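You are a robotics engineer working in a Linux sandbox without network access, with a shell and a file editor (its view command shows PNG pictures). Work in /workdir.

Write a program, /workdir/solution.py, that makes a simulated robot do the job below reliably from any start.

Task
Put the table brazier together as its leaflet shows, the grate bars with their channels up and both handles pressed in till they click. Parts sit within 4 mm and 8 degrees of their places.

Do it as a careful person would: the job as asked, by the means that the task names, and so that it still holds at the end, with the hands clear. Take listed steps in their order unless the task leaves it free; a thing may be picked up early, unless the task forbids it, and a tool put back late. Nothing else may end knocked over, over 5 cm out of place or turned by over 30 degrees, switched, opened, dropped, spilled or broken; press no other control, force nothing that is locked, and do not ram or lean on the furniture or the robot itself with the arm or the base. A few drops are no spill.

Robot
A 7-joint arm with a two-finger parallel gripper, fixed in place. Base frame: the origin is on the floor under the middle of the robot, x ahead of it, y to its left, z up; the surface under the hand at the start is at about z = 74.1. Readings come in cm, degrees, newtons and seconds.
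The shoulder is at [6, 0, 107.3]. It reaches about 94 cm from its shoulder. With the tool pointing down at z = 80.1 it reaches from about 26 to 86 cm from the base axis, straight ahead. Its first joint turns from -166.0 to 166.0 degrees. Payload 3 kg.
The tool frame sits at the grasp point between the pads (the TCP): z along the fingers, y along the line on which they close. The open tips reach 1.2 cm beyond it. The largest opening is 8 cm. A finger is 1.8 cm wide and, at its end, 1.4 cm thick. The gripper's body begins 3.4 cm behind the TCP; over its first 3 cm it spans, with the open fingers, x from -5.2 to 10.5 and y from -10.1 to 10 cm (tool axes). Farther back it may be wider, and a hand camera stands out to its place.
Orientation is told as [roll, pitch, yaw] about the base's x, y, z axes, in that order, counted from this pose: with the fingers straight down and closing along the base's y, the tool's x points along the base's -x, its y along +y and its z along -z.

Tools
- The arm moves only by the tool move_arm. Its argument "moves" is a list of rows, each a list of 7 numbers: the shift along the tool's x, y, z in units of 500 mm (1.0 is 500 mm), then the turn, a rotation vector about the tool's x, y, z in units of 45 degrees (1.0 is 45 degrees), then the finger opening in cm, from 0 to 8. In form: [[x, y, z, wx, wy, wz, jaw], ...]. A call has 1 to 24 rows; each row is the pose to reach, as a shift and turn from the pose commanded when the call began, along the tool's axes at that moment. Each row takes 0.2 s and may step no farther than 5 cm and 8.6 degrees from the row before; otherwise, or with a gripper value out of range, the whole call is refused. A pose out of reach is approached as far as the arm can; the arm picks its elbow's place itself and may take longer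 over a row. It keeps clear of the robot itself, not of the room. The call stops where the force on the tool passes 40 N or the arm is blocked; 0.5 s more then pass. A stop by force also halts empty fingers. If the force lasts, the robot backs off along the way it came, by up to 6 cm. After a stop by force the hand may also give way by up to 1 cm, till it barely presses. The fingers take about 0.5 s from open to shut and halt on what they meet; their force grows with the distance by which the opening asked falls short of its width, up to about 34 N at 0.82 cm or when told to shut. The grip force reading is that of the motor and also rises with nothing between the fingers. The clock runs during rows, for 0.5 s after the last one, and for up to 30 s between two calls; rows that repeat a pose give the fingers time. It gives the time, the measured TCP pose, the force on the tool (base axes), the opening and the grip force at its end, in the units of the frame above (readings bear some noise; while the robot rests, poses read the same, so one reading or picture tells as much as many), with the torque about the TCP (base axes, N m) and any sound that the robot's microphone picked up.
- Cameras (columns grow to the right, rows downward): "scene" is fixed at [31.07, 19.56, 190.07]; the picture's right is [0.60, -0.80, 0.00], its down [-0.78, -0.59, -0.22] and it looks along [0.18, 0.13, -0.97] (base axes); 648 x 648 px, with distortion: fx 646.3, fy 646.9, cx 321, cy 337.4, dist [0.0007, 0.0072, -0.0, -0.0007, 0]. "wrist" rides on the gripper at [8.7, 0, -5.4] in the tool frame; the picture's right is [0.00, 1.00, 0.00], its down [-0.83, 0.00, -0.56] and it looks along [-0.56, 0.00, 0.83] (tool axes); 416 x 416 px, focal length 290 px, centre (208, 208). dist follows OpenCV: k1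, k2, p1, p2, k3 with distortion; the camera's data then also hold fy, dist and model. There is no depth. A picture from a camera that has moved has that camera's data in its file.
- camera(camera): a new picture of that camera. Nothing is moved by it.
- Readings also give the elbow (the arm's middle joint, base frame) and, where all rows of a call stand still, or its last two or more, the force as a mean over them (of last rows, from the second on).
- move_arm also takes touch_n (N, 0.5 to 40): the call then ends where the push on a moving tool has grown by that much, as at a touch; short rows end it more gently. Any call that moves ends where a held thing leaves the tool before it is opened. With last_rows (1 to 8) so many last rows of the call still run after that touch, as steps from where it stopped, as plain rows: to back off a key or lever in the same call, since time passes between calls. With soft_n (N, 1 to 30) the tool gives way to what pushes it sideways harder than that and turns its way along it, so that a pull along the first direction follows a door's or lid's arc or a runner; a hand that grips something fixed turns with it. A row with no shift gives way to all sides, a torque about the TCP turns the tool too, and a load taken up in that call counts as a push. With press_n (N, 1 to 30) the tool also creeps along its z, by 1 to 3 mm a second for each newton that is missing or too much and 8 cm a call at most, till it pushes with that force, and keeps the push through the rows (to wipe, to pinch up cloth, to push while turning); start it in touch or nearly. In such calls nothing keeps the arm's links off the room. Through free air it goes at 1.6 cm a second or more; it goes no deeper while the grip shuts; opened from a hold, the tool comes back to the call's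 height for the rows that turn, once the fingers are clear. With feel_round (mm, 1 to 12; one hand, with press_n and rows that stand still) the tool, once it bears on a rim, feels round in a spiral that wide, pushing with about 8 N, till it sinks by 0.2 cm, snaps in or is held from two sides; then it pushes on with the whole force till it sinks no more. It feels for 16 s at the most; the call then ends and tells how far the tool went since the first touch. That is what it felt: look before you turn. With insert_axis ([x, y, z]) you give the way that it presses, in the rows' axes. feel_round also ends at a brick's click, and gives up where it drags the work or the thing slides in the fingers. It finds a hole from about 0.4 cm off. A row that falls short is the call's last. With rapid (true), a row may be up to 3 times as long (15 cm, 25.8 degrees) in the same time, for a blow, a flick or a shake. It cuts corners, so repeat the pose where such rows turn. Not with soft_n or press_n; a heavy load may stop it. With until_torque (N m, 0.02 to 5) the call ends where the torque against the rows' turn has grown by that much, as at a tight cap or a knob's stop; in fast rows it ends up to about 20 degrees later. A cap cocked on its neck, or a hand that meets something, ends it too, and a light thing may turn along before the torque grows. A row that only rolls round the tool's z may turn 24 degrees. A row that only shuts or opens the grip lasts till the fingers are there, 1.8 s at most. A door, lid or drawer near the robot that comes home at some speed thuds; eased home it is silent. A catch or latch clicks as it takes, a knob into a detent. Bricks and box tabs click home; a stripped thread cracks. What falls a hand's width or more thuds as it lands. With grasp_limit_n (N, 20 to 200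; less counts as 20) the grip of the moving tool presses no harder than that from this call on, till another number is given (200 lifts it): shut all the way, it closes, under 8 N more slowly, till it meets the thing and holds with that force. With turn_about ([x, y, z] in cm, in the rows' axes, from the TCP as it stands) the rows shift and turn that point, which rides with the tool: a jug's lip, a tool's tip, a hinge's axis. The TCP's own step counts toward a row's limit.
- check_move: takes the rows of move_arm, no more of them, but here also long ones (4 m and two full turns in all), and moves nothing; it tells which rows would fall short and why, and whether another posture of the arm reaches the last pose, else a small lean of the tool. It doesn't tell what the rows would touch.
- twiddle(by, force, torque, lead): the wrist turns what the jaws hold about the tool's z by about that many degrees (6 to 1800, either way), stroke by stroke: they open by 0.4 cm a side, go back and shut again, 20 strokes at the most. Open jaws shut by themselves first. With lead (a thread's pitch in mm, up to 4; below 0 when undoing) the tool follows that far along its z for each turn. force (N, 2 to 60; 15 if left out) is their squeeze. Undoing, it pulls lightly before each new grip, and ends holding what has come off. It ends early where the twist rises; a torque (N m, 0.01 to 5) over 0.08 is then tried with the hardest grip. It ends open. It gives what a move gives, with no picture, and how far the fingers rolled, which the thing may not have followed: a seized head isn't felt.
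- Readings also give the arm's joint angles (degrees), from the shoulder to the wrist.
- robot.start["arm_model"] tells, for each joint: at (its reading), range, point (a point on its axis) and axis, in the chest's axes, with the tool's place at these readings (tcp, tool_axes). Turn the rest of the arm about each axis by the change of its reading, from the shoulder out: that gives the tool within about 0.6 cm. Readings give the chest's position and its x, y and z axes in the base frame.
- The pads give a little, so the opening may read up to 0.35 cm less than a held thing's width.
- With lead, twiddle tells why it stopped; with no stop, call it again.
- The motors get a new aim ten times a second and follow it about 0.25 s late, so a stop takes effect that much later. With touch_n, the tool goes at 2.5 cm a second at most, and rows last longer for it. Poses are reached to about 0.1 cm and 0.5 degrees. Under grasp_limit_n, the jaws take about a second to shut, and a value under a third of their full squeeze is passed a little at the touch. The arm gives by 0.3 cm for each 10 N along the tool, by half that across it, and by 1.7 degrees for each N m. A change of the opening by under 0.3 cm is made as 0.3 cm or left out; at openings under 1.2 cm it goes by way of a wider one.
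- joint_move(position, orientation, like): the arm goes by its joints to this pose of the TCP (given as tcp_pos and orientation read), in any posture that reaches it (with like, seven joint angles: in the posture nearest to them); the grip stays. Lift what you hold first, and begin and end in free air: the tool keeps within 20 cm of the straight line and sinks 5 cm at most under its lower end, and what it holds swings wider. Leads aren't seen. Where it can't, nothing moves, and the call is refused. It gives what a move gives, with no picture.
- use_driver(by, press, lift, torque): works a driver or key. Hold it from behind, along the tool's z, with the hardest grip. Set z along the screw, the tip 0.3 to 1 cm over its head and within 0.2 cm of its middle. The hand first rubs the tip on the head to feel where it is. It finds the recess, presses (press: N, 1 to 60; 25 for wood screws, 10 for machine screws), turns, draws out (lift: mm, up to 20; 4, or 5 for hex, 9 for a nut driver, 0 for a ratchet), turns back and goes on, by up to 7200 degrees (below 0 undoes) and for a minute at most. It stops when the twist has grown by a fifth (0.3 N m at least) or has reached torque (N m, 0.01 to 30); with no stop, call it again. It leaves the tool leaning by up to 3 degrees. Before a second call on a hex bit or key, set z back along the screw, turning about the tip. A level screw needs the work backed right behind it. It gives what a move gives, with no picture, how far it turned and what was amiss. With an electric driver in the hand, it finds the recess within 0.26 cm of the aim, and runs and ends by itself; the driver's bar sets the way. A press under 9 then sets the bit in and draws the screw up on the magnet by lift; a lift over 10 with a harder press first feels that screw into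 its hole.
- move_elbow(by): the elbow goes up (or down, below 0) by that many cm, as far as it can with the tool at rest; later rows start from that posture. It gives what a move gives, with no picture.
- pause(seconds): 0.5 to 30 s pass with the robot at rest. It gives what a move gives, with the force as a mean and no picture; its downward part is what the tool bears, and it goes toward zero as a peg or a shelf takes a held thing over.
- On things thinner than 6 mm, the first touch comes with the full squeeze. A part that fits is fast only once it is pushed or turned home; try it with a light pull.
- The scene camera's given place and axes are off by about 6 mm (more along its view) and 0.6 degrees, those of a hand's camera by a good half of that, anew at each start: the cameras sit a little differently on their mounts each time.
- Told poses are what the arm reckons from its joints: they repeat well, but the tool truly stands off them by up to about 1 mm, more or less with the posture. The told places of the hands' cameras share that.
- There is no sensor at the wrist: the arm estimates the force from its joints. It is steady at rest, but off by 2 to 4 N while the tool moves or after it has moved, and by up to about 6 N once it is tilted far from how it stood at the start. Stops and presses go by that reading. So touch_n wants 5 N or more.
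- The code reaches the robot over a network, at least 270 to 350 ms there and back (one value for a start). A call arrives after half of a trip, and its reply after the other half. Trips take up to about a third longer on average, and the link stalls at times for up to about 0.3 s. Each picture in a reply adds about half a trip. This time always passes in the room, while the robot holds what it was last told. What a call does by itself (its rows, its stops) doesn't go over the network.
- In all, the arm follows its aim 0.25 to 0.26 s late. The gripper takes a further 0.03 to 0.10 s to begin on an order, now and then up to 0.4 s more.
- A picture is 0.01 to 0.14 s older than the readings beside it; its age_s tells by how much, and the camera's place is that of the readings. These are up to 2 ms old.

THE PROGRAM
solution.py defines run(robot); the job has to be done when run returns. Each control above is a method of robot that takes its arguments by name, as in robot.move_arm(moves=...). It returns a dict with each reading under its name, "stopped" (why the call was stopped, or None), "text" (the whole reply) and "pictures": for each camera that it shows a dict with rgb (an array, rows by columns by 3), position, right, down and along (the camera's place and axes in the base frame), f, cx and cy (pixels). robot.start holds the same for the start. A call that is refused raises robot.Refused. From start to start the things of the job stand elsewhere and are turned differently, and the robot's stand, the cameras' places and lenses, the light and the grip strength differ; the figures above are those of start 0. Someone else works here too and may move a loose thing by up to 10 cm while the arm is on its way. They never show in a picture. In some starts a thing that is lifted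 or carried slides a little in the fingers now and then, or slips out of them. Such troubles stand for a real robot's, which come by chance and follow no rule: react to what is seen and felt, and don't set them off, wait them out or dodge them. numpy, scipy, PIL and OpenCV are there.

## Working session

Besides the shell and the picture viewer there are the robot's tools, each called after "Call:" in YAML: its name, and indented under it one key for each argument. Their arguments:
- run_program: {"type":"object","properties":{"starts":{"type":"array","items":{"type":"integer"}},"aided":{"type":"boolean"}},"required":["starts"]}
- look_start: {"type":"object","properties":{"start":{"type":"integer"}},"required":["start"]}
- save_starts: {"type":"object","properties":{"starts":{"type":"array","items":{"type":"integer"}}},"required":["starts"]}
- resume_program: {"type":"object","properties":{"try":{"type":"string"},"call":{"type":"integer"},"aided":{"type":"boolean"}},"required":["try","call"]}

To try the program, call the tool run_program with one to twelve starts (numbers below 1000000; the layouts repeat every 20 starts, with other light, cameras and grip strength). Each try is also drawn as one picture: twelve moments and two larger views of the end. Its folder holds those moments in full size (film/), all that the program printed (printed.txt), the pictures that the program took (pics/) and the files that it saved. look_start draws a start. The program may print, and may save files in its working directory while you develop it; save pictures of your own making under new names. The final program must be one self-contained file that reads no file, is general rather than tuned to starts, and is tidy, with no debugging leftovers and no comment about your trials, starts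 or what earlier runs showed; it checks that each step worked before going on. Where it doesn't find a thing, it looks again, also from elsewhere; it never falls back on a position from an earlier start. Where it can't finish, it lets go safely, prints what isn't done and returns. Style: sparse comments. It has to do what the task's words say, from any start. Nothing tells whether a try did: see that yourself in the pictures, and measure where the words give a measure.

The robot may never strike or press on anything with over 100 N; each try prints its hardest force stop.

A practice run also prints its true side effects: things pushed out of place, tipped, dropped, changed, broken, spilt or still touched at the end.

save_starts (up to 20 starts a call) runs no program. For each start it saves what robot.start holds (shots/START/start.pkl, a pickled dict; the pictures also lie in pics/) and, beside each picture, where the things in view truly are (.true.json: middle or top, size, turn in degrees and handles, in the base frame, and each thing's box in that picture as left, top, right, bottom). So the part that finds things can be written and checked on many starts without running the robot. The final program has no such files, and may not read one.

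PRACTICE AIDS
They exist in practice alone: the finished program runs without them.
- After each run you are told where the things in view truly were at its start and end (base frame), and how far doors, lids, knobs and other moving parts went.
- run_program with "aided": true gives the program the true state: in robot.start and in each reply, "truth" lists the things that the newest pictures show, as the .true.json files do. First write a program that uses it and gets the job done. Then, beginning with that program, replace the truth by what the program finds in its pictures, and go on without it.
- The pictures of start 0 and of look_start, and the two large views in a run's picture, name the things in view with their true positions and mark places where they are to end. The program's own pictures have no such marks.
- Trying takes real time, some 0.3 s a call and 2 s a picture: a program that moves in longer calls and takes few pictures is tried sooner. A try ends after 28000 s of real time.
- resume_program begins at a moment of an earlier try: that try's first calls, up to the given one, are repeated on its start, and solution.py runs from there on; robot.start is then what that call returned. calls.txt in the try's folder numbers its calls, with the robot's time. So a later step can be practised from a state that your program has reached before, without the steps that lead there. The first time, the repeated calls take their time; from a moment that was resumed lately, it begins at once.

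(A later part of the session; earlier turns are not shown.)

```bash
cd /workdir && cat src/c_view.py src/d_find.py
```

```text
# ---------------------------------------------------------------- pictures

MOUNT = np.array([[0, -0.827, -0.5622, 8.63], [1, 0, 0, 0], [0, -0.5622, 0.827, -5.3], [0, 0, 0, 1]])
DIRECTIONS = 12


class View:
    """A picture. `errors` holds, for each camera, how it truly sits against its told place."""

    def __init__(self, picture, camera, errors, opening=8.0):
        self.camera, self.errors, self.opening = camera, errors, opening
        self.told = shift(*picture["position"])
        axes = np.array([picture[k] for k in ("right", "down", "along")], float).T
        self.told[:3, :3] = Rotation.from_matrix(axes).as_matrix()
        self.tool = self.told @ inv(MOUNT) if camera == "wrist" else None
        self.focal = np.array([picture["f"], picture.get("fy", picture["f"])])
        self.centre = np.array([picture["cx"], picture["cy"]]) - 0.5
        rgb = np.ascontiguousarray(picture["rgb"], dtype=np.uint8)
        if picture.get("dist") is not None:
            K = np.diag([*self.focal, 1.0])
            K[:2, 2] = self.centre
            rgb = cv2.undistort(rgb, K, np.array(picture["dist"], float))
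        self.rgb = rgb
        self.image = cv2.GaussianBlur(rgb.astype(np.float32), (0, 0), 0.6)
        self.size = np.array(rgb.shape[1::-1])
        self._maps = {}

    @property
    def pose(self):
        return self.told @ self.errors[self.camera]

    def pixels(self, local):
        return local[..., :2] / np.maximum(local[..., 2:], 0.1) * self.focal + self.centre

    def project(self, points):
        return self.pixels(carry(inv(self.pose), points))

    def inside(self, pixels, margin=3):
        return ((pixels > margin) & (pixels < self.size - 1 - margin)).all(-1)

    def sample(self, pixels, image=None):
        grid = np.asarray(pixels, np.float32)
        flat = grid.reshape(len(grid), -1, 2)
        out = cv2.remap(self.image if image is None else image, flat[..., 0], flat[..., 1],
                        cv2.INTER_LINEAR, borderMode=cv2.BORDER_REPLICATE)
        return out.reshape(grid.shape[:-1] + out.shape[2:])

    def fingers(self):
        if self.tool is None:
            return []
        return [(FINGER, self.tool @ turn(z=a) @ shift(y=self.opening / 2)) for a in (0, 180)]

    def clear(self, points, screens=(), fingers=True):
        """Which points are in the picture and behind none of the (shape, pose) screens."""
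        local = carry(inv(self.pose), points)
        free = (local[:, 2] > 2) & self.inside(self.pixels(local))
        for shape, T in list(screens) + (self.fingers() if fingers else []):
            back = inv(T)
            grown = 0.1 if shape is FINGER else -0.02
            free[free] = ~shape.hides(carry(back, points[free]), carry(back, self.pose[:3, 3]), grown)
        return free

    def tint(self, cue):
        if cue not in self._maps:
            self._maps[cue] = cue(*np.moveaxis(self.image, 2, 0))
        return self._maps[cue]

    def edge_maps(self, slack):
        """For each direction, how much of an edge lies within `slack` pixels."""
        if 0 not in self._maps:
            gx, gy = (cv2.Sobel(self.image, cv2.CV_32F, *d, scale=1 / 8) for d in ((1, 0), (0, 1)))
            light = cv2.GaussianBlur(self.image.mean(2), (0, 0), 2) + 40
            xx, xy, yy = ((a * b).sum(2) / light ** 2 for a, b in ((gx, gx), (gx, gy), (gy, gy)))
            self._maps[0] = []
            for a in np.arange(DIRECTIONS) * np.pi / DIRECTIONS:
                c, s = float(np.cos(a)), float(np.sin(a))
                power = c * c * xx + 2 * c * s * xy + s * s * yy
                self._maps[0].append(power / (power + 0.05 ** 2) * (power / (xx + yy + 1e-9)) ** 6)
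        if slack not in self._maps:
            maps = []
            for m in self._maps[0]:
                m = cv2.dilate(m, np.ones((2 * int(slack / 2) + 1,) * 2, np.uint8))
                m = cv2.GaussianBlur(m, (0, 0), slack / 2)
                maps.append(m - 0.5 * cv2.blur(m, (21, 21)))
            self._maps[slack] = np.array(maps)
        return self._maps[slack]


class Edges:
    """The edges of a shape that one picture shows."""

    def __init__(self, view, shape, T, screens=(), cue=None):
        index, out = shape.facing(carry(inv(T), view.pose[:3, 3]))
        free = view.clear(carry(T, shape.points[index]), screens, shape is not FINGER)
        self.view, self.cue, self.out = view, cue, out[free]
        self.points, self.tangents = shape.points[index[free]], shape.tangents[index[free]]
        rays = unit(self.points - carry(inv(T), view.pose[:3, 3]))
        self.crosswise = abs((unit(np.cross(rays, self.tangents)) * unit(np.cross(rays, [1, 0, 0]))).sum(1)) < 0.9

    def __len__(self):
        return len(self.points)

    def trace(self, T):
        """Camera coordinates, pixels, picture normals, and whether these point off the shape."""
        M = inv(self.view.pose) @ T
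        local = carry(M, self.points)
        pixels = self.view.pixels(local)
        along, out = (self.view.pixels(local + 0.01 * d @ M[:3, :3].T) - pixels
                      for d in (self.tangents, self.out))
        normals = unit(np.c_[-along[:, 1], along[:, 0]])
        return local, pixels, normals, np.sign((out * normals).sum(1))

    def match(self, T, spread):
        """For each point the likeliest colour step across it: its offset in pixels and its weight."""
        local, pixels, normals, outward = self.trace(T)
        s = np.arange(-np.ceil(2.5 * spread) - 1, np.ceil(2.5 * spread) + 1.01, 0.5)
        line = pixels[:, None] + s[:, None] * normals[:, None]
        side = np.c_[normals[:, 1], -normals[:, 0]][:, None]
        profile = sum(self.view.sample(line + k * side) for k in (-1.5, 0, 1.5)) / 3
        slope = np.linalg.norm(profile[:, 2:] - profile[:, :-2], axis=2)
        a, b, c = slope[:, :-2], slope[:, 1:-1], slope[:, 2:]
        peak = (b > a) & (b >= c)
        offsets = s[2:-2] + np.where(peak, 0.25 * (c - a) / np.maximum(2 * b - a - c, 1e-6), 0)
        power = (b / (profile[:, 2:-2].mean(2) + 40)) ** 2
        likely = peak * power / (power + 0.05 ** 2) * np.exp(-0.5 * (offsets / spread) ** 2)
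        if self.cue:
            tint = self.cue(*np.moveaxis(profile, 2, 0))
            fall = (tint[:, :-4] - tint[:, 4:]) * outward[:, None]
            likely *= np.where(outward[:, None] == 0, 0.7, 0.55 + 0.45 * np.tanh(5 * fall))
        best = np.arange(len(self)), likely.argmax(1)
        return local, normals, offsets[best], likely[best]

    def scores(self, T, poses, slack):
        """How well each of the poses near T lies on picture edges, summed for long and cross edges."""
        _, _, normals, outward = self.trace(T)
        way = np.round(np.arctan2(normals[:, 1], normals[:, 0]) * DIRECTIONS / np.pi).astype(int)
        M = (inv(self.view.pose) @ poses).astype(np.float32)
        sums = np.zeros((2, len(poses)))
        for k, group in enumerate((~self.crosswise, self.crosswise)):
            use = np.flatnonzero(group)
            if len(use):
                use = use[np.linspace(0, len(use) - 1, min(len(use), 120)).astype(int)]
                local = self.points[use] @ M[:, :3, :3].transpose(0, 2, 1) + M[:, None, :3, 3]
                at = np.clip(self.view.pixels(local).round(), 0, self.view.size - 1).astype(int)
                u, v = at[..., 0], at[..., 1]
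                score = self.view.edge_maps(slack)[way[use] % DIRECTIONS, v, u]
                if self.cue:
                    rise = rising(self.view.tint(self.cue), slack / 2)[v, u]
                    score = score - (rise * (normals * outward[:, None])[use]).sum(-1)
                sums[k] = score.mean(1) * group.sum()
        return sums


def rising(tint, blur):
    """The direction in which a tint rises, of length near 1 at a clear step."""
    smooth = cv2.GaussianBlur(tint, (0, 0), blur)
    g = np.dstack([cv2.Sobel(smooth, cv2.CV_32F, *d, scale=0.3 * blur) for d in ((1, 0), (0, 1))])
    return g / np.sqrt((g ** 2).sum(2, keepdims=True) + 0.25)


def grid(*axes):
    """Poses for all combinations of (reach, step) along x, y, z and about x, y, z."""
    ticks = [np.arange(-round(a[0] / a[1]), round(a[0] / a[1]) + 1) * a[1] if a else [0] for a in axes]
    d = np.array(list(itertools.product(*ticks, *[[0]] * (6 - len(axes)))), float)
    poses = np.tile(np.eye(4), (len(d), 1, 1))
    poses[:, :3, 3] = d[:, :3]
    poses[:, :3, :3] = Rotation.from_rotvec(d[:, 3:], degrees=True).as_matrix()
    return poses


def visible(kind, T, views, screens):
    return [e for e in (Edges(v, kind.shape, T, screens, kind.cue) for v in views) if len(e)]


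def search(kind, T, views, offsets, slack, screens=(), count=1):
    """The few of these offsets from a pose that suit the pictures best, each with its score."""
    edges = visible(kind, T, views, screens)
    if not edges:
        return [(0.0, T)]
    counts = sum(np.array([(~e.crosswise).sum(), e.crosswise.sum()]) for e in edges)
    score = 1 / (counts + 8) @ sum(e.scores(T, T @ offsets, slack) for e in edges)
    corners = offsets[:, :3, :3] @ box(*kind.half, (0, kind.height)).T + offsets[:, :3, 3:]
    found = []
    for _ in range(count):
        best = score.argmax()
        found.append((score[best], T @ offsets[best]))
        score[abs(corners - corners[best]).max((1, 2)) < 0.45] = -9
    return found


def pulls(edges, T, spread):
    """Weighted misses, and how they change with the shape's pose and with the camera's."""
    local, normals, miss, weight = edges.match(T, spread)
    g = normals * edges.view.focal / local[:, 2:]
    g = np.c_[g, -(g * local[:, :2]).sum(1) / local[:, 2]]
    own = g @ (inv(edges.view.pose) @ T)[:3, :3]
    J = np.c_[own, np.radians(np.cross(edges.points, own)), -g, -np.radians(np.cross(local, g))]
    root = np.sqrt(weight) / max(spread, 1.2)
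    return miss * root, J * root[:, None]


def fit(kind, T, views, sigma, screens=(), spreads=(3, 2, 1.3, 0.9), prior=None):
    """Moves a pose onto the pictures' edges; sigma is how far it is expected to be from the prior."""
    prior = T if prior is None else prior
    stiff = 1 / np.array(sigma, float) ** 2
    for spread in spreads:
        edges = visible(kind, T, views, screens)
        for _ in range(3):
            H, b = np.diag(stiff), -stiff * untwist(inv(prior) @ T)
            for e in edges:
                miss, J = pulls(e, T, spread)
                H, b = H + J[:, :6].T @ J[:, :6], b + J[:, :6].T @ miss
            T = T @ twist(np.linalg.solve(H, b))
    return T


def support(kind, T, views, screens=()):
    """From 0 to 1: how much of the long edges and of the cross edges the pictures bear out."""
    edges = visible(kind, T, views, screens)
    if not edges:
        return 0.0
    weight = np.concatenate([e.match(T, 1.3)[3] for e in edges])
    cross = np.concatenate([e.crosswise for e in edges])
    share = np.where(cross, min(4.0, (~cross).sum() / max(cross.sum(), 1)), 1.0)
    return float((weight * share).sum() / (share.sum() + 3))


def settle(kind, T, views, offsets, sigma, screens=(), count=2, slack=3):
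    """The pose near T that the pictures bear out best, with its support."""
    starts = [T] + [S for _, S in search(kind, T, views, offsets, slack, screens, count)]
    fits = [fit(kind, S, views, sigma, screens, (3, 1.8, 1.1)) for S in starts]
    return max(((support(kind, S, views, screens), S) for S in fits), key=first)


def calibrate(kind, T, views, sigma, camera_sigma, spreads=(3, 2, 1.3, 0.9, 0.7)):
    """Fits how the camera truly sits, together with a thing's pose. The fingers count as marks."""
    errors, camera = views[0].errors, views[0].camera
    stiff, prior = 1 / np.r_[sigma, camera_sigma] ** 2, T
    for spread in spreads:
        edges = visible(kind, T, views, ()) if kind else []
        marks = [(Edges(v, shape, pose), pose) for v in views for shape, pose in v.fingers()]
        for _ in range(3):
            H, b = np.diag(stiff), -stiff * np.r_[untwist(inv(prior) @ T), untwist(errors[camera])]
            for e, pose in [(e, T) for e in edges] + marks:
                miss, J = pulls(e, pose, spread)
                if pose is not T:
                    J[:, :6] = 0
                H, b = H + J.T @ J, b + J.T @ miss
            d = np.linalg.solve(H, b)
            T, errors[camera] = T @ twist(d[:6]), errors[camera] @ twist(d[6:])
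    return T


def find_fingers(views):
    offsets = grid((1.2, 0.1), (1.2, 0.1), (1.2, 0.2))
    score = 0
    for v in views:
        for shape, pose in v.fingers():
            score += Edges(v, shape, pose).scores(pose, v.pose @ offsets @ inv(v.pose) @ pose, 3).sum(0)
    views[0].errors["wrist"] = views[0].errors["wrist"] @ inv(offsets[np.argmax(score)])
    calibrate(None, np.eye(4), views, np.ones(6), [0.5] * 3 + [0.15] * 3)


class Plan:
    """A picture laid out on a level plane, in the axes of a frame."""

    CELL = 0.25

    def __init__(self, view, frame, x, y):
        X, Y = np.meshgrid(*(np.arange(*span(a), self.CELL) for a in (x, y)))
        points = carry(frame, np.dstack([X, Y, 0 * X]))
        coarse = view.clear(points[::2, ::2].reshape(-1, 3)).reshape(X[::2, ::2].shape).astype(np.uint8)
        known = cv2.resize(cv2.erode(coarse, np.ones((3, 3))), X.shape[::-1])
        known[len(known) // 2, known.shape[1] // 2] |= not known.any()
        left, top, width, height = cv2.boundingRect(known)
        crop = slice(top, top + height), slice(left, left + width)
        self.frame, self.points, self.known = frame, points[crop], known[crop] > 0
        self.image = view.sample(view.project(self.points))

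    def outlines(self, kind, count):
        """The places where the outline of a kind stands out most."""
        rise = rising(kind.tint(*np.moveaxis(self.image, 2, 0)), 1.3) * self.known[..., None]
        n = int(np.hypot(*kind.half) / self.CELL) + 2

        def score(yaw):
            R = turn(z=yaw)[:2, :2]
            cells = (kind.rim[:, :2] @ R.T / self.CELL).round().astype(int) + n
            kernel = np.zeros((2 * n + 1, 2 * n + 1, 2), np.float32)
            np.add.at(kernel, (cells[:, 1], cells[:, 0]), -kind.rim[:, 2:] @ R.T)
            return sum(cv2.filter2D(rise[..., k].copy(), -1, kernel[..., k].copy()) for k in (0, 1))

        step = 180 if kind is POT else 2.5 if kind.half[0] > 9 else 5
        return self.peaks(score, step, kind.half, count)

    def dark_patches(self, half, count):
        red = self.image[..., 0] / np.percentile(self.image[self.known][:, 0], 60)
        darkness = (np.clip(2.5 - 5 * red, -1, 1) * self.known).astype(np.float32)
        X, Y = np.meshgrid(*[np.arange(-75, 76) * self.CELL] * 2)

        def score(yaw):
            inside = (abs(carry(turn(z=-yaw), np.dstack([X, Y, 0 * X]))[..., :2]) < half).all(2)
            return cv2.filter2D(darkness, -1, (inside / inside.sum()).astype(np.float32))

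        return self.peaks(score, 4, half, count)

    def peaks(self, score, step, half, count):
        scores = np.array([score(yaw) for yaw in np.arange(0, 180, step)])
        best, yaws = np.where(self.known, scores.max(0), -9), scores.argmax(0) * step
        found = []
        for _ in range(count):
            i = np.unravel_index(best.argmax(), best.shape)
            T = level(self.points[i], yaw_of(self.frame) + yaws[i])
            found.append((best[i], T))
            best[(abs(carry(inv(T), self.points)[..., :2]) < np.add(half, 1)).all(2)] = -9
        return found


# ---------------------------------------------------------------- finding things

BENCH_GUESS = 74.0
WORK_AREA = (-60, 60), (-40, 28)


def seen_spot(view, height):
    eye, along = view.pose[:3, 3], view.pose[:3, 2]
    return eye + along * (height - eye[2]) / along[2]


def find_pan(views, bench):
    """The pan's pose, roughly, with how well the pictures bear it out."""
    z = bench + RIM - 2
    patches = [patch for view in views
               for patch in Plan(view, shift(*seen_spot(view, z)), 50, 50).dark_patches((14.5, 9), 2)]
    found = []
    for _, T in sorted(patches, key=lambda patch: -patch[0])[:3]:
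        if T[:2, 1] @ T[:2, 3] < 0:
            T = T @ turn(z=180)
        T = T @ shift(0, -MIDDLE, bench - z)
        T = search(PAN, T, views, grid((3, 0.5), (3, 0.5), (1.4, 0.7), 0, 0, (8, 2)), 4)[0][1]
        T = fit(PAN, T, views, [2, 2, 2, 0.01, 0.01, 3])
        found.append((support(PAN, T, views), T))
    return max(found, key=first)


def overlap(a, A, b, B):
    """The share of one part's middle line that lies inside another part's footprint."""
    line = carry(inv(B) @ A, np.linspace(-1, 1, 15)[:, None] * [a.half[0], 0, 0])
    return (abs(line[:, :2]) < np.add(b.half, 0.5)).all(1).mean()


def find_parts(kind, views, frame, count, screens, wanted):
    """Poses of a kind of part standing about on the frame's plane, each with how clear it is."""
    lift = kind.height - min(1.0, kind.height / 2)
    peaks = [(*peak, view) for view in views
             for peak in Plan(view, frame @ shift(z=lift), *WORK_AREA).outlines(kind, count + 2)]
    swing = 0 if kind is POT else (6, 0.75) if kind.half[0] > 9 else (10, 2)
    found = []
    for score, T, view in sorted(peaks, key=first, reverse=True):
        T = T @ shift(z=-lift)
        sure = [other for q, other in found if q > 0.55]
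        if score < 0.35 or len(sure) > count or len(found) >= count + (10 if len(sure) < count else 4):
            break
        if wanted(T) and not any(overlap(kind, T, kind, other) > 0.6 for other in sure):
            T = search(kind, T, [view], grid((1.6, 0.2), (0.8, 0.2)), 2, screens)[0][1]
            tries = [settle(kind, T @ shift(z=abs(roll) / 50) @ turn(x=roll), views,
                            grid((0.6, 0.3), (1.05, 0.15), 0, 0, 0, swing), [1, 1, 0.3, 4, 3, 3], screens, 1)
                     for roll in ((0, 22, -22) if kind is GUTTER else (0,))]
            quality, T = max(tries, key=first)
            astray = max(0, abs(T[2, 3] - frame[2, 3]) - 0.4) / 4 + (not wanted(T))
            found.append((quality * min(1.0, 0.5 + 0.7 * score) - astray, T))
            log("   cand", kind.name, score, quality, found[-1][0], untwist(inv(frame) @ T)[:3].round(1), round(tilt_of(T)))  #dev
    return found


def find_leaflets(views, pan):
    """For each x of the pan's frame, the y at which the white cards behind the work begin."""
    x, y = np.arange(-70, 70, 0.5), np.arange(10, 45, 0.5)
    X, Y = np.meshgrid(x, y)
    points, votes = carry(pan, np.dstack([X, Y, 0 * X])), 0
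    for view in views:
        r, _, b = np.moveaxis(view.sample(view.project(points)) / np.median(view.image, axis=(0, 1)), 2, 0)
        seen = view.clear(points.reshape(-1, 3), [(PAN.shape, pan)]).reshape(X.shape)
        votes = votes + seen * np.where((b > 1.7) & (b > 1.2 * r), 1, -1)
    white = cv2.morphologyEx((votes > 0).astype(np.uint8), cv2.MORPH_OPEN, np.ones((4, 8)))
    front = np.where(white.any(0), y[white.argmax(0)], 30)
    return x, grey_erosion(grey_opening(front, 70), 7)
```

```bash
cd /workdir && cat src/e_arm.py src/f_plan.py
```

```text
# ---------------------------------------------------------------- the arm

DOWN = turn(y=180)
SHOULDER = np.array([6.0, 0.0, 107.3])
REACH = 71.2


class Mishap(Exception):
    """A step did not go as planned."""


class Upset(Mishap):
    """Things near the hand may have moved."""


class Slip(Upset):
    """The part has left the fingers."""


class Stuck(Mishap):
    """The arm can't get there in its present posture."""


def azimuth(point):
    return np.degrees(np.arctan2(point[1] - SHOULDER[1], point[0] - SHOULDER[0]))


def from_flange(T):
    return (SHOULDER - T[:3, 3]) @ T[:3, :3] + [0, 0, 20.7]


def wrist_turn(T):
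    """How far the last joint is from the middle of its range."""
    x, y, _ = from_flange(T)
    return wrap(np.degrees(np.arctan2(y, x)) - 45)


def stretch(T):
    """The distance from the shoulder to the wrist."""
    x, y, z = from_flange(T)
    return np.hypot(z, np.hypot(x, y) - 8.8)


def heading_of(T):
    """The tool's turn about the plumb line, counted on as the wrist winds."""
    R = T @ DOWN
    guess = wrist_turn(T) + azimuth(T[:3, 3]) + 45
    return guess + wrap(np.degrees(np.arctan2(R[1, 0] - R[0, 1], R[0, 0] + R[1, 1])) - guess)


def between(A, B, shares):
    """Tool poses on the way from A to B, turning the way that the wrist allows."""
    a, b = (np.r_[T[:3, 3], heading_of(T), untwist(turn(z=-heading_of(T)) @ T @ DOWN)[3:]] for T in (A, B))
    return [level(v[:3], v[3]) @ turn(*v[4:]) @ DOWN for v in (a + t * (b - a) for t in shares)]


def looking(target, yaw, slant, distance):
    """The tool pose whose camera looks at a point, heading `yaw` and `slant` off the plumb line."""
    camera = level(target, yaw) @ turn(y=34.2 - slant) @ DOWN @ shift(*-MOUNT[:3, 3]) @ MOUNT
    return camera @ shift(z=-distance) @ inv(MOUNT)


class Arm:
    def __init__(self, robot):
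        self.robot, self.jaw, self.heard = robot, 8.0, ""
        self.note(robot.start)
        self.aim = self.pose

    def note(self, reading):
        self.reading, self.opening = reading, reading["opening"]
        self.heard += str(reading.get("heard") or "")
        self.force = np.array(reading.get("mean force", reading["force"]))
        self.pose = shift(*reading["tcp_pos"])
        self.pose[:3, :3] = Rotation.from_euler("xyz", reading["orientation"], degrees=True).as_matrix()
        self.pose = self.pose @ DOWN

    def send(self, poses, jaws=None, **options):
        back = inv(self.aim)
        rows = [[*map(float, untwist(back @ T) / [50, 50, 50, 45, 45, 45]), float(jaw)]
                for T, jaw in zip(poses, jaws or [self.jaw] * len(poses))]
        self.note(self.robot.move_arm(moves=rows, **options))
        self.jaw = rows[-1][6]
        miss = untwist(inv(poses[-1]) @ self.pose)
        stopped = self.reading["stopped"]
        log_move(self, len(rows), miss, options)  #dev
        # Joint friction leaves small misses; making up for more than half of one overshoots.
        self.aim = self.pose if stopped or np.linalg.norm(miss[:3]) > 1 else poses[-1] @ twist(miss / 2)
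        if stopped and "left the tool" in stopped:
            raise Slip("the part slipped out of the fingers")
        if np.linalg.norm(miss / [1, 1, 1, 5, 5, 5]) > 0.4 and any("out of reach" in key for key in self.reading):
            raise Stuck("the arm fell short")
        return stopped

    def follow(self, *targets, jaw=None, pace=4.4):
        """Goes through free air by way of the targets, slowing down at each."""
        self.jaw = self.jaw if jaw is None else jaw
        rows, last = [], self.aim
        for target in targets:
            way = between(last, target, np.linspace(0, 1, 5))
            step = untwist(inv(way[0]) @ way[1]) * 4
            need = max(np.linalg.norm(step[:3]) / pace, np.linalg.norm(step[3:]) / 8)
            speeds = np.r_[0.35, 0.7, np.ones(max(0, int(np.ceil(need - 2)))), 0.7, 0.35] if need > 0.2 else [1]
            leg = between(last, target, np.cumsum(speeds) / np.sum(speeds))
            if rows and len(rows[-1]) + len(leg) <= 24:
                rows[-1] += leg
            else:
                rows += [leg[i:i + 24] for i in range(0, len(leg), 24)]
            last = target
        for call in rows:
            if self.send(call):
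                raise Upset("the hand met something on its way")

    def feel(self, target, speed, force):
        """Goes straight to the target; true if something was touched on the way."""
        n = int(np.clip(np.ceil(np.linalg.norm((target - self.aim)[:3, 3]) / speed / 0.2), 1, 24))
        return self.send(between(self.aim, target, np.arange(1, n + 1) / n), touch_n=force)

    def unwind(self, top):
        """Goes up to free air in front of the robot, and into the plain posture with the elbow up."""
        heading = azimuth(self.pose[:3, 3])
        home = level([*SHOULDER[:2], top + 4], heading) @ shift(44) @ DOWN
        with contextlib.suppress(self.robot.Refused):
            self.note(self.robot.move_elbow(by=15))
        for target in (above(self.aim, top - self.aim[2, 3]), home):
            with contextlib.suppress(Stuck):
                self.follow(target, pace=3)
        if self.pose[2, 3] > top - 1:
            with contextlib.suppress(self.robot.Refused):
                self.note(self.robot.joint_move(position=home[:3, 3].tolist(), orientation=[0, 0, heading],
                                                like=[heading, -5, 0, 143, 0, 42, 0]))
        self.aim = self.pose

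    def rub(self, way, force):
        """Presses down on what the fingertips touch and takes it along."""
        steps = np.r_[np.zeros(4), np.linspace(0, 1, 20)]
        self.send([shift(*t * way) @ self.aim for t in steps], press_n=force)
        self.aim = self.pose

    def wriggle(self):
        """Feels round, pressing lightly downward, till what is held sinks in."""
        self.send([self.aim] * 3, press_n=8, feel_round=2, insert_axis=[float(c) for c in -self.aim[2, :3]])
        self.aim = self.pose

    def grip(self, jaw):
        self.send([self.aim] * 2, [jaw] * 2)


# ---------------------------------------------------------------- planning

CEILING = 22.0  # the highest TCP over the bench that keeps the wrist under the shelf
PITCHES = (0, -6, 6, -12, 12, -20, 20, -28, 28, -36, 36, 45)

FINGER_SKIN = skin([(0, 1.2), (1.44, 1.2), (1.5, -0.5), (2.6, -2.2), (2.6, -3.4), (0.9, -3.4), (0.8, -0.6),
                    (0, -0.5)], 0, 0.9, 0.3)
BODY_SKIN = np.vstack([skin([(2, -3.4), (3.2, -10), (-3.2, -10), (-2, -3.4)], 1, 10.2, 0.8),
                       skin([(-2, -4.7), (-2, -9), (-5.2, -9), (-5.2, -4.7)], 1, 1.8, 0.7),
                       skin([(9.6, -4.4), (11, -6.7), (8.6, -9), (3, -10), (7, -6.2)], 1, 2, 0.7)])


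def on_tips(pitch):
    """The pose of a pitched tool whose fingertips are at the origin's level."""
    a = np.radians(pitch)
    return shift(z=1.2 * np.cos(a) + 0.4 * abs(np.sin(a))) @ turn(y=pitch) @ DOWN


class Pinch:
    """A way for the pads to lie on a part. Its frame is in the middle of their hold, z toward the hand."""

    def __init__(self, kind, depth, roll=0.0, pitch=0.0):
        self.round = kind is HANDLE or abs(pitch) == 90
        self.tilt = np.array([roll, pitch], float)
        section = carry(turn(*-self.tilt), kind.shape.solids[0] if self.round else kind.shape.corners)
        low, high = section.min(0), section.max(0)
        self.width, self.depth = high[1] - low[1], depth
        self.frame = turn(*self.tilt) @ shift(*(low + high)[:2] / 2, high[2] - depth / 2)

    def centred(self, hold):
        """A part's pose in the tool's frame once the pads have shut on it."""
        F = hold @ self.frame
        x, y, z = (DOWN @ F)[:3, 2]
        lie = turn(y=np.degrees(np.arctan2(x, z))) @ turn(x=-np.degrees(np.arcsin(y)))
        return shift(F[0, 3], 0, F[2, 3]) @ DOWN @ lie @ inv(self.frame)


class Grip:
    """A pinch taken at a spot along the part, with the hand pitched and less than fully down."""

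    def __init__(self, pinch, spot, pitch, higher):
        self.pinch, self.hand = pinch, shift(spot, 0, higher - pinch.depth / 2) @ on_tips(pitch)
        self.hold = inv(pinch.frame @ self.hand)
        self.awkward = False


class Handling:
    """For a kind: pinches, spots and heights to grip at, play of the open jaws, depth of its seat."""

    def __init__(self, pinches, spots, heights, play, seat):
        self.pinches, self.spots, self.heights, self.play, self.seat = pinches, spots, heights, play, seat


def sides(kind, *pinches):
    return [Pinch(kind, depth, side * roll) for depth, roll in pinches for side in ((1, -1) if roll else (1,))]


HANDLING = {
    BRICK: Handling(sides(BRICK, (1.5, 0), (1.8, 90)), (0, 1.5, -1.5, 3, -3), (0, 0.25, 0.6), 1.2, 1.4),
    POT: Handling([Pinch(POT, 2.0)] + [Pinch(POT, 2.8, 0, a) for a in (90, -90, 180, -180)],
                  (0,), (0, 0.5, 1.0), 1.2, 0.9),
    GUTTER: Handling(sides(GUTTER, (1.35, 0), (1.8, 90), (1.5, 180)), (-4.6, 0, 4.6, -7, 7), (0, 0.4), 0.9, 1.1),
    COMB: Handling(sides(COMB, (1.9, 0), (0.42, 90)), (-1.5, 1.5, -4.5, 4.5), (0, 0.45), 1.2, 1.9),
    BAR: Handling(sides(BAR, (1.35, 0), (1.45, 48.6), (1.55, 90), (1.45, 131.4), (1.2, 180)),
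                  (-2, -3.8, 0, 3.8, -8.1, 8.1), (0, 0.55), 0.26, 1.3),
    HANDLE: Handling(sides(HANDLE, *[(2.45, roll) for roll in range(0, 71, 10)]), (0, -2, 2), (0,), 1.2, 3.3)}


class Part:
    def __init__(self, kind, pose, stray=False):
        self.kind, self.pose, self.place, self.stray = kind, pose, None, stray

    @property
    def mounted(self):
        return self.kind in STANDS and not (self.stray or self.place)

    @property
    def centre(self):
        return carry(self.pose, [0, 0, self.kind.shape.corners[:, 2].max() / 2])

    @property
    def points(self):
        return carry(self.pose, self.kind.shape.points)


class Move:
    """The hand brought in along `way` to `tool`, with the part at `pose` and a margin round the fingers."""

    def __init__(self, cost, pose, tool, opening, way=UP, margin=0.3):
        self.cost, self.pose, self.tool, self.opening = cost, pose, tool, opening
        self.way, self.margin = way, margin

    def back(self, distance):
        return shift(*distance * self.way) @ self.tool


class Place:
    def __init__(self, name, kind, pose):
        self.name, self.kind, self.pose = name, kind, pose


def places():
    """Where the parts belong in the pan's frame, in the leaflet's order."""
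    steps = [(BRICK, [level([BAYS[i], MIDDLE, FLOOR], 90) for i in (0, 3, 1, 2)]),
             (POT, [level([0, DRAIN, BOARD], 90)]),
             (GUTTER, [shift(0, DRAIN, BRACKET)]),
             (COMB, [shift(0, y, SLOT_FLOOR) for y in SLOTS]),
             (BAR, [level([x, BAR_MIDDLE, GRATE], 90) for x in range(12, -13, -3)]),
             (HANDLE, [level([x, MIDDLE, SOCKET_FLOOR], 90) for x in (-SOCKET, SOCKET)])]
    return [Place(f"{kind.name} {i + 1}" if len(poses) > 1 else kind.name, kind, T)
            for kind, poses in steps for i, T in enumerate(poses)]


PLACES = places()


def twins(kind, T):
    """The poses in which a part looks the same."""
    if kind is BRICK and T[2, 2] < -0.2:
        T = T @ shift(z=1.87) @ turn(x=180)
    return [T @ turn(z=a) for a in range(0, 360, 15 if kind is POT else 180)]


def finger_points(opening):
    one = FINGER_SKIN + [0, opening / 2, 0]
    return np.vstack([one, one * [1, -1, 1]])


class Bench:
    """What is known to stand on the bench."""

    def __init__(self, pan, leaflets):
        self.frame, self.leaflets = pan, leaflets
        self.pan, self.parts, self.stands = Part(PAN, pan), [], []
        self.failed, self.pulls, self.may_drag = [], {kind: [] for kind in KIT}, True

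    def others(self, part):
        return [p for p in [self.pan] + self.parts if p is not part]

    def lacks(self, kind):
        return sum(p.kind is kind for p in self.parts) < KIT[kind]

    def occupant(self, place):
        return next((p for p in self.parts if p.place is place), None)

    def assign(self, part):
        """Gives a part the place that it sits in, if there is one."""
        part.place = None
        for place in (p for p in PLACES if p.kind is part.kind and not self.occupant(p)):
            ideal = Part(part.kind, self.pan.pose @ place.pose)
            turns = [untwist(inv(ideal.pose) @ T)[3:] for T in twins(part.kind, part.pose)]
            angle = tilt_of(part.pose) if part.kind is POT else np.linalg.norm(turns, axis=1).min()
            if np.linalg.norm(part.centre - ideal.centre) < 0.33 and angle < 5:
                part.place, part.pose, part.stray = place, ideal.pose, False
        return part.place

    def over_pan(self, part):
        return (abs(carry(inv(self.pan.pose), part.centre)[:2]) < (16, 11)).all()

    def move_pan(self, pose):
        change = pose @ inv(self.pan.pose)
        for part in [self.pan] + [p for p in self.parts if p.place]:
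            part.pose = change @ part.pose

    def screens(self, part):
        return [(p.kind.shape, p.pose) for p in self.others(part)
                if np.linalg.norm((p.pose - part.pose)[:2, 3]) < p.kind.half[0] + part.kind.half[0] + 8]

    def before_leaflets(self, points):
        x, y, z = carry(inv(self.frame), points).T
        return 0.94 * (np.interp(x, *self.leaflets) - y) + 0.34 * z

    def ground(self, part):
        """The level of the trays, or of the bench if the part lies on that."""
        low = part.points[:, 2].min() if part else np.inf
        return self.frame[2, 3] + TRAY * (low > self.frame[2, 3] + TRAY / 2)

    def distances(self, points, part=None):
        """From each point to the nearest thing but the part."""
        gaps = np.minimum(points[:, 2] - self.ground(part) + 0.3, self.before_leaflets(points))
        centre, low = points.mean(0), points[:, 2].min()
        for other in self.others(part) + self.stands:
            if (np.linalg.norm(other.pose[:2, 3] - centre[:2]) > other.kind.half[0] + (40 if other is self.pan else 18)
                    or other.pose[2, 3] + other.kind.height + 4 < low):
                continue
            local = carry(inv(other.pose), points)
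            for middle, half in other.kind.blocks:
                out = abs(local - middle) - half
                worst = out.max(1)
                near = worst < gaps
                gaps[near] = np.minimum(gaps[near], np.minimum(worst[near], 0)
                                        + np.linalg.norm(np.maximum(out[near], 0), axis=1))
        return gaps

    def room(self, tool, opening, part=None):
        """The clearance of the fingers, and that of the rest of the hand and wrist."""
        flange = tool[:3, 3] - 20.7 * tool[:3, 2]
        side = unit(np.cross(tool[:3, 2], flange - SHOULDER))
        wrist = flange + 8.8 * np.cross(tool[:3, 2], side)
        balls = [tool[:3, 3] - d * tool[:3, 2] for d in (13, 17, 21)] + [wrist + d * side for d in (-6, 0, 6)]
        fingers = finger_points(opening)
        gaps = self.distances(np.vstack([carry(tool, np.vstack([fingers, BODY_SKIN])), balls]), part)
        gaps[-6:] -= [5.5] * 3 + [6.5] * 3
        return gaps[:len(fingers)].min(), gaps[len(fingers):].min()

    def effort(self, move, part, limit):
        """How awkward a move is; infinite if it can't be made within the limit."""
        far, twisted = max(stretch(move.tool), stretch(move.back(2))), abs(wrist_turn(move.tool))
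        cost = move.cost + tilt_of(move.tool @ DOWN) / 10 + max(0, far - 67.5) ** 2 / 3 + max(0, twisted - 70) / 30
        cost += 4 * sum(np.linalg.norm((T - move.tool)[:3, 3]) < 1.2 for T in self.failed)
        if far > REACH or twisted > 156 or cost >= limit:
            return np.inf
        fingers = body = np.inf
        for lift in (0, 1, 2.5, 4.5, 7):
            pose = above(move.back(min(lift, 2.5)), max(0, lift - 2.5))
            fingers, body = np.minimum((fingers, body), self.room(pose, move.opening, part))
            lack = move.margin - fingers
            tight = 10 * max(0, lack) + 20 * max(0, lack - 0.3) + 4 * max(0, 0.9 - body)
            if fingers < -0.4 or body < 0.3 or cost + tight >= limit:
                return np.inf
        return cost + tight

    def picks(self, part, grip):
        """Moves that take a part with this grip. Pads that come askew turn the part square."""
        pinch, full, ground = grip.pinch, max(HANDLING[part.kind].play, part.stray), self.ground(part)
        most = 8 if pinch.round or part.kind is POT else 30
        strain = 40 if part.kind is COMB and part.mounted else 12
        margin = -0.1 if part.kind is BAR and part.mounted else 0.3
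        for T in twins(part.kind, part.pose):
            F = T @ pinch.frame
            plumb = -np.degrees(np.arctan2(F[2, 1], F[2, 2]))
            for roll in [0] * int(abs(plumb) > 6) + list(plumb + np.arange(-60, 61, 4)):
                if abs(roll) > most:
                    continue
                tool = F @ turn(x=roll) @ grip.hand
                if stretch(tool) > REACH or tool[2, 2] > -0.4:
                    continue
                askew = abs(np.sin(np.radians(roll))) * (abs(roll) > 3 and not pinch.round)
                way = unit(np.cross(np.cross(tool[:3, 1], UP), tool[:3, 1]))
                for play in {full, min(full, 0.4)}:
                    opening = pinch.width + play + askew * pinch.depth
                    lift = max(0, ground + 0.1 - carry(tool, finger_points(opening))[:, 2].min())
                    if lift < 0.7 * pinch.depth:
                        cost = strain * askew + 5 * lift + full - play
                        yield Move(cost, T, above(tool, lift), opening, way, margin)

    def puts(self, part, goal, hold, pinch):
        """Moves that set a part, held so, into its place, or so little over it that it drops in."""
        kind, offsets = part.kind, [(0, 0, 0)]
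        if kind is BAR:
            beside = [(inv(goal) @ p.pose)[1, 3] for p in self.others(part) if p.kind is BAR and p.place]
            away = -sum(np.sign(y) for y in beside if abs(y) < 4)
            offsets = [(y * away, y * abs(away) + z, 0) for y in (0.5, 0.62) for z in (0, 0.4, 0.8, 1.1)]
        elif kind is COMB:
            offsets = [(0, 0, 0), (0, 0.3, 0), (0, 0.6, 0)]
        elif kind is BRICK:
            offsets = [(0, z + abs(roll) / 26, roll) for z in (0, 0.15, 0.3) for roll in (0, 4, -4, 8, -8)]
        for y, z, roll in offsets:
            for T in twins(kind, goal @ shift(0, y, z) @ turn(x=roll)):
                yield Move(z + 6 * max(0, z - 1) + abs(roll) / 8, T, T @ inv(hold), pinch.width + 0.1)

    def easiest(self, moves, part, limit=np.inf):
        best = np.inf, None
        for move in sorted(moves, key=lambda m: m.cost + abs(wrist_turn(m.tool)) / 100):
            cost = self.effort(move, part, min(limit, best[0]))
            if cost < best[0]:
                best = cost, move
        return best

    def plan(self, part, goal, limit=np.inf):
        """The grip with which a part is best taken, and put at the goal or else laid down more upright."""
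        handling, best = HANDLING[part.kind], None
        for direct, pinch, pitch, higher, (rank, spot) in itertools.product(
                (True, False), handling.pinches, PITCHES, handling.heights, enumerate(handling.spots)):
            cost = 0.6 * rank + 5 * higher + (0 if direct else 8 + abs(pinch.tilt).sum() / 10)
            if cost + abs(pitch) / 10 >= limit or higher > pinch.depth / 2 or not (direct or part.stray):
                continue
            if direct and abs(pinch.tilt).sum() > (90 if pinch.round else 0):
                continue
            grip = Grip(pinch, spot, pitch, higher)
            taking = self.easiest(self.picks(part, grip), part, limit - cost)[0]
            cost, grip.awkward = cost + taking, taking > 8
            if cost < limit:
                moves = self.puts(part, goal, grip.hold, pinch) if direct else self.lays(part, grip.hold, pinch)
                cost += self.easiest(moves, part, limit - cost)[0]
            if cost < limit:
                limit, best = cost, grip
        return limit, best

    def lays(self, part, hold, pinch):
        return []

    def sweeping(self, part, tools, opening, way):
        """The easiest move to one of these tool poses from which the hand can go on this way."""
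        limit, best = 9, None
        for tool in sorted(tools, key=lambda T: tilt_of(T @ DOWN) + abs(wrist_turn(T)) / 8):
            moves = [Move(0, part.pose, shift(*t * way) @ tool, opening, margin=0.5) for t in (0, 0.5, 1)]
            cost = max(self.effort(move, part, limit) for move in moves)
            if cost < limit:
                limit, best = cost, moves[0]
        return best

    def pushing(self, part, way):
        """The move that sets the fingertips behind a part, to push it this way."""
        along, points, tools = unit(way), part.points, []
        if part.kind is not POT and 0.3 < abs(along @ part.pose[:3, 0]) < 0.8:
            return None
        opening = 4.0 if np.ptp(points @ np.cross(along, UP)) > 8 else 1.2
        spot = [*part.centre[:2], points[:, 2].min() + min(0.45, np.ptp(points[:, 2]) / 3)]
        for flip, pitch in itertools.product((0, 180), (0, 12, -12, 24, -24, 36, -36)):
            tool = level(spot, np.degrees(np.arctan2(way[1], way[0])) + flip) @ on_tips(pitch)
            tips = carry(tool, finger_points(opening))
            gap = (points @ along).min() - (tips[tips[:, 2] < points[:, 2].max() + 1] @ along).max()
            tools.append(shift(*(gap - 0.4) * along) @ tool)
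        return self.sweeping(part, tools, opening, way)

    def dragging(self, part, way):
        """The move that sets the shut fingers on top of a brick, to take it along this way."""
        tools = [level(carry(part.pose, [0, 0, 1]) + UP, yaw) @ on_tips(pitch)
                 for yaw in range(0, 360, 15) for pitch in (0, 12, -12, 24)]
        return self.sweeping(part, tools, 0.5, way) if part.kind is BRICK and self.may_drag else None

    def clearing(self, part, goal, limit, means):
        """How to slide a part to where it is easier to take: the move to it, and the way."""
        start, points, best = part.pose, part.points, None
        gap = min(0.3, self.distances(points, part).min()) - 0.1
        for length, angle in itertools.product((6, 9, 3), range(0, 360, 45)):
            way = length * turn(z=yaw_of(start) + angle)[:3, 0]
            x, y, _ = carry(inv(self.frame), part.centre + way)
            if length / 2 >= limit or abs(x) > 42 or y < -22:
                continue
            if all(self.distances(points + t * way, part).min() > gap for t in np.linspace(0.1, 1, length + 1)):
                move = means(part, way)
                part.pose = shift(*way) @ start
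                cost = length / 2 + self.plan(part, goal, limit - length / 2)[0] if move else np.inf
                part.pose = start
                if cost < limit:
                    limit, best = cost, (move, way)
        return best

    def tray_pull(self, part):
        """How to draw a part's tray a little nearer: the move onto the tray, and the way."""
        part = max((p for p in self.parts if p.kind is part.kind and p.mounted),
                   key=lambda p: np.linalg.norm(p.centre - SHOULDER))
        along, across = part.pose[:3, :2].T[::1 if part.kind is HANDLE else -1] * [1, 1, 0]
        along = along * np.sign(along @ (SHOULDER - part.centre))
        across = across * np.sign(across @ (part.centre - self.pan.centre)) * (part.kind is HANDLE)
        for distance in (4, 1.9) if part.kind is COMB else (14, 17, 10, 7):
            spot = np.r_[part.centre[:2], self.frame[2, 3] + TRAY + 0.1] + distance * along + 5 * across
            tools = [level(spot, yaw_of(part.pose) + yaw) @ on_tips(pitch)
                     for yaw in range(0, 360, 15) for pitch in (0, 12, -12, 24, -24, 36)]
            if move := self.sweeping(part, tools, 0.5, 0 * along):
                return move, 4.2 * along
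        return None
```

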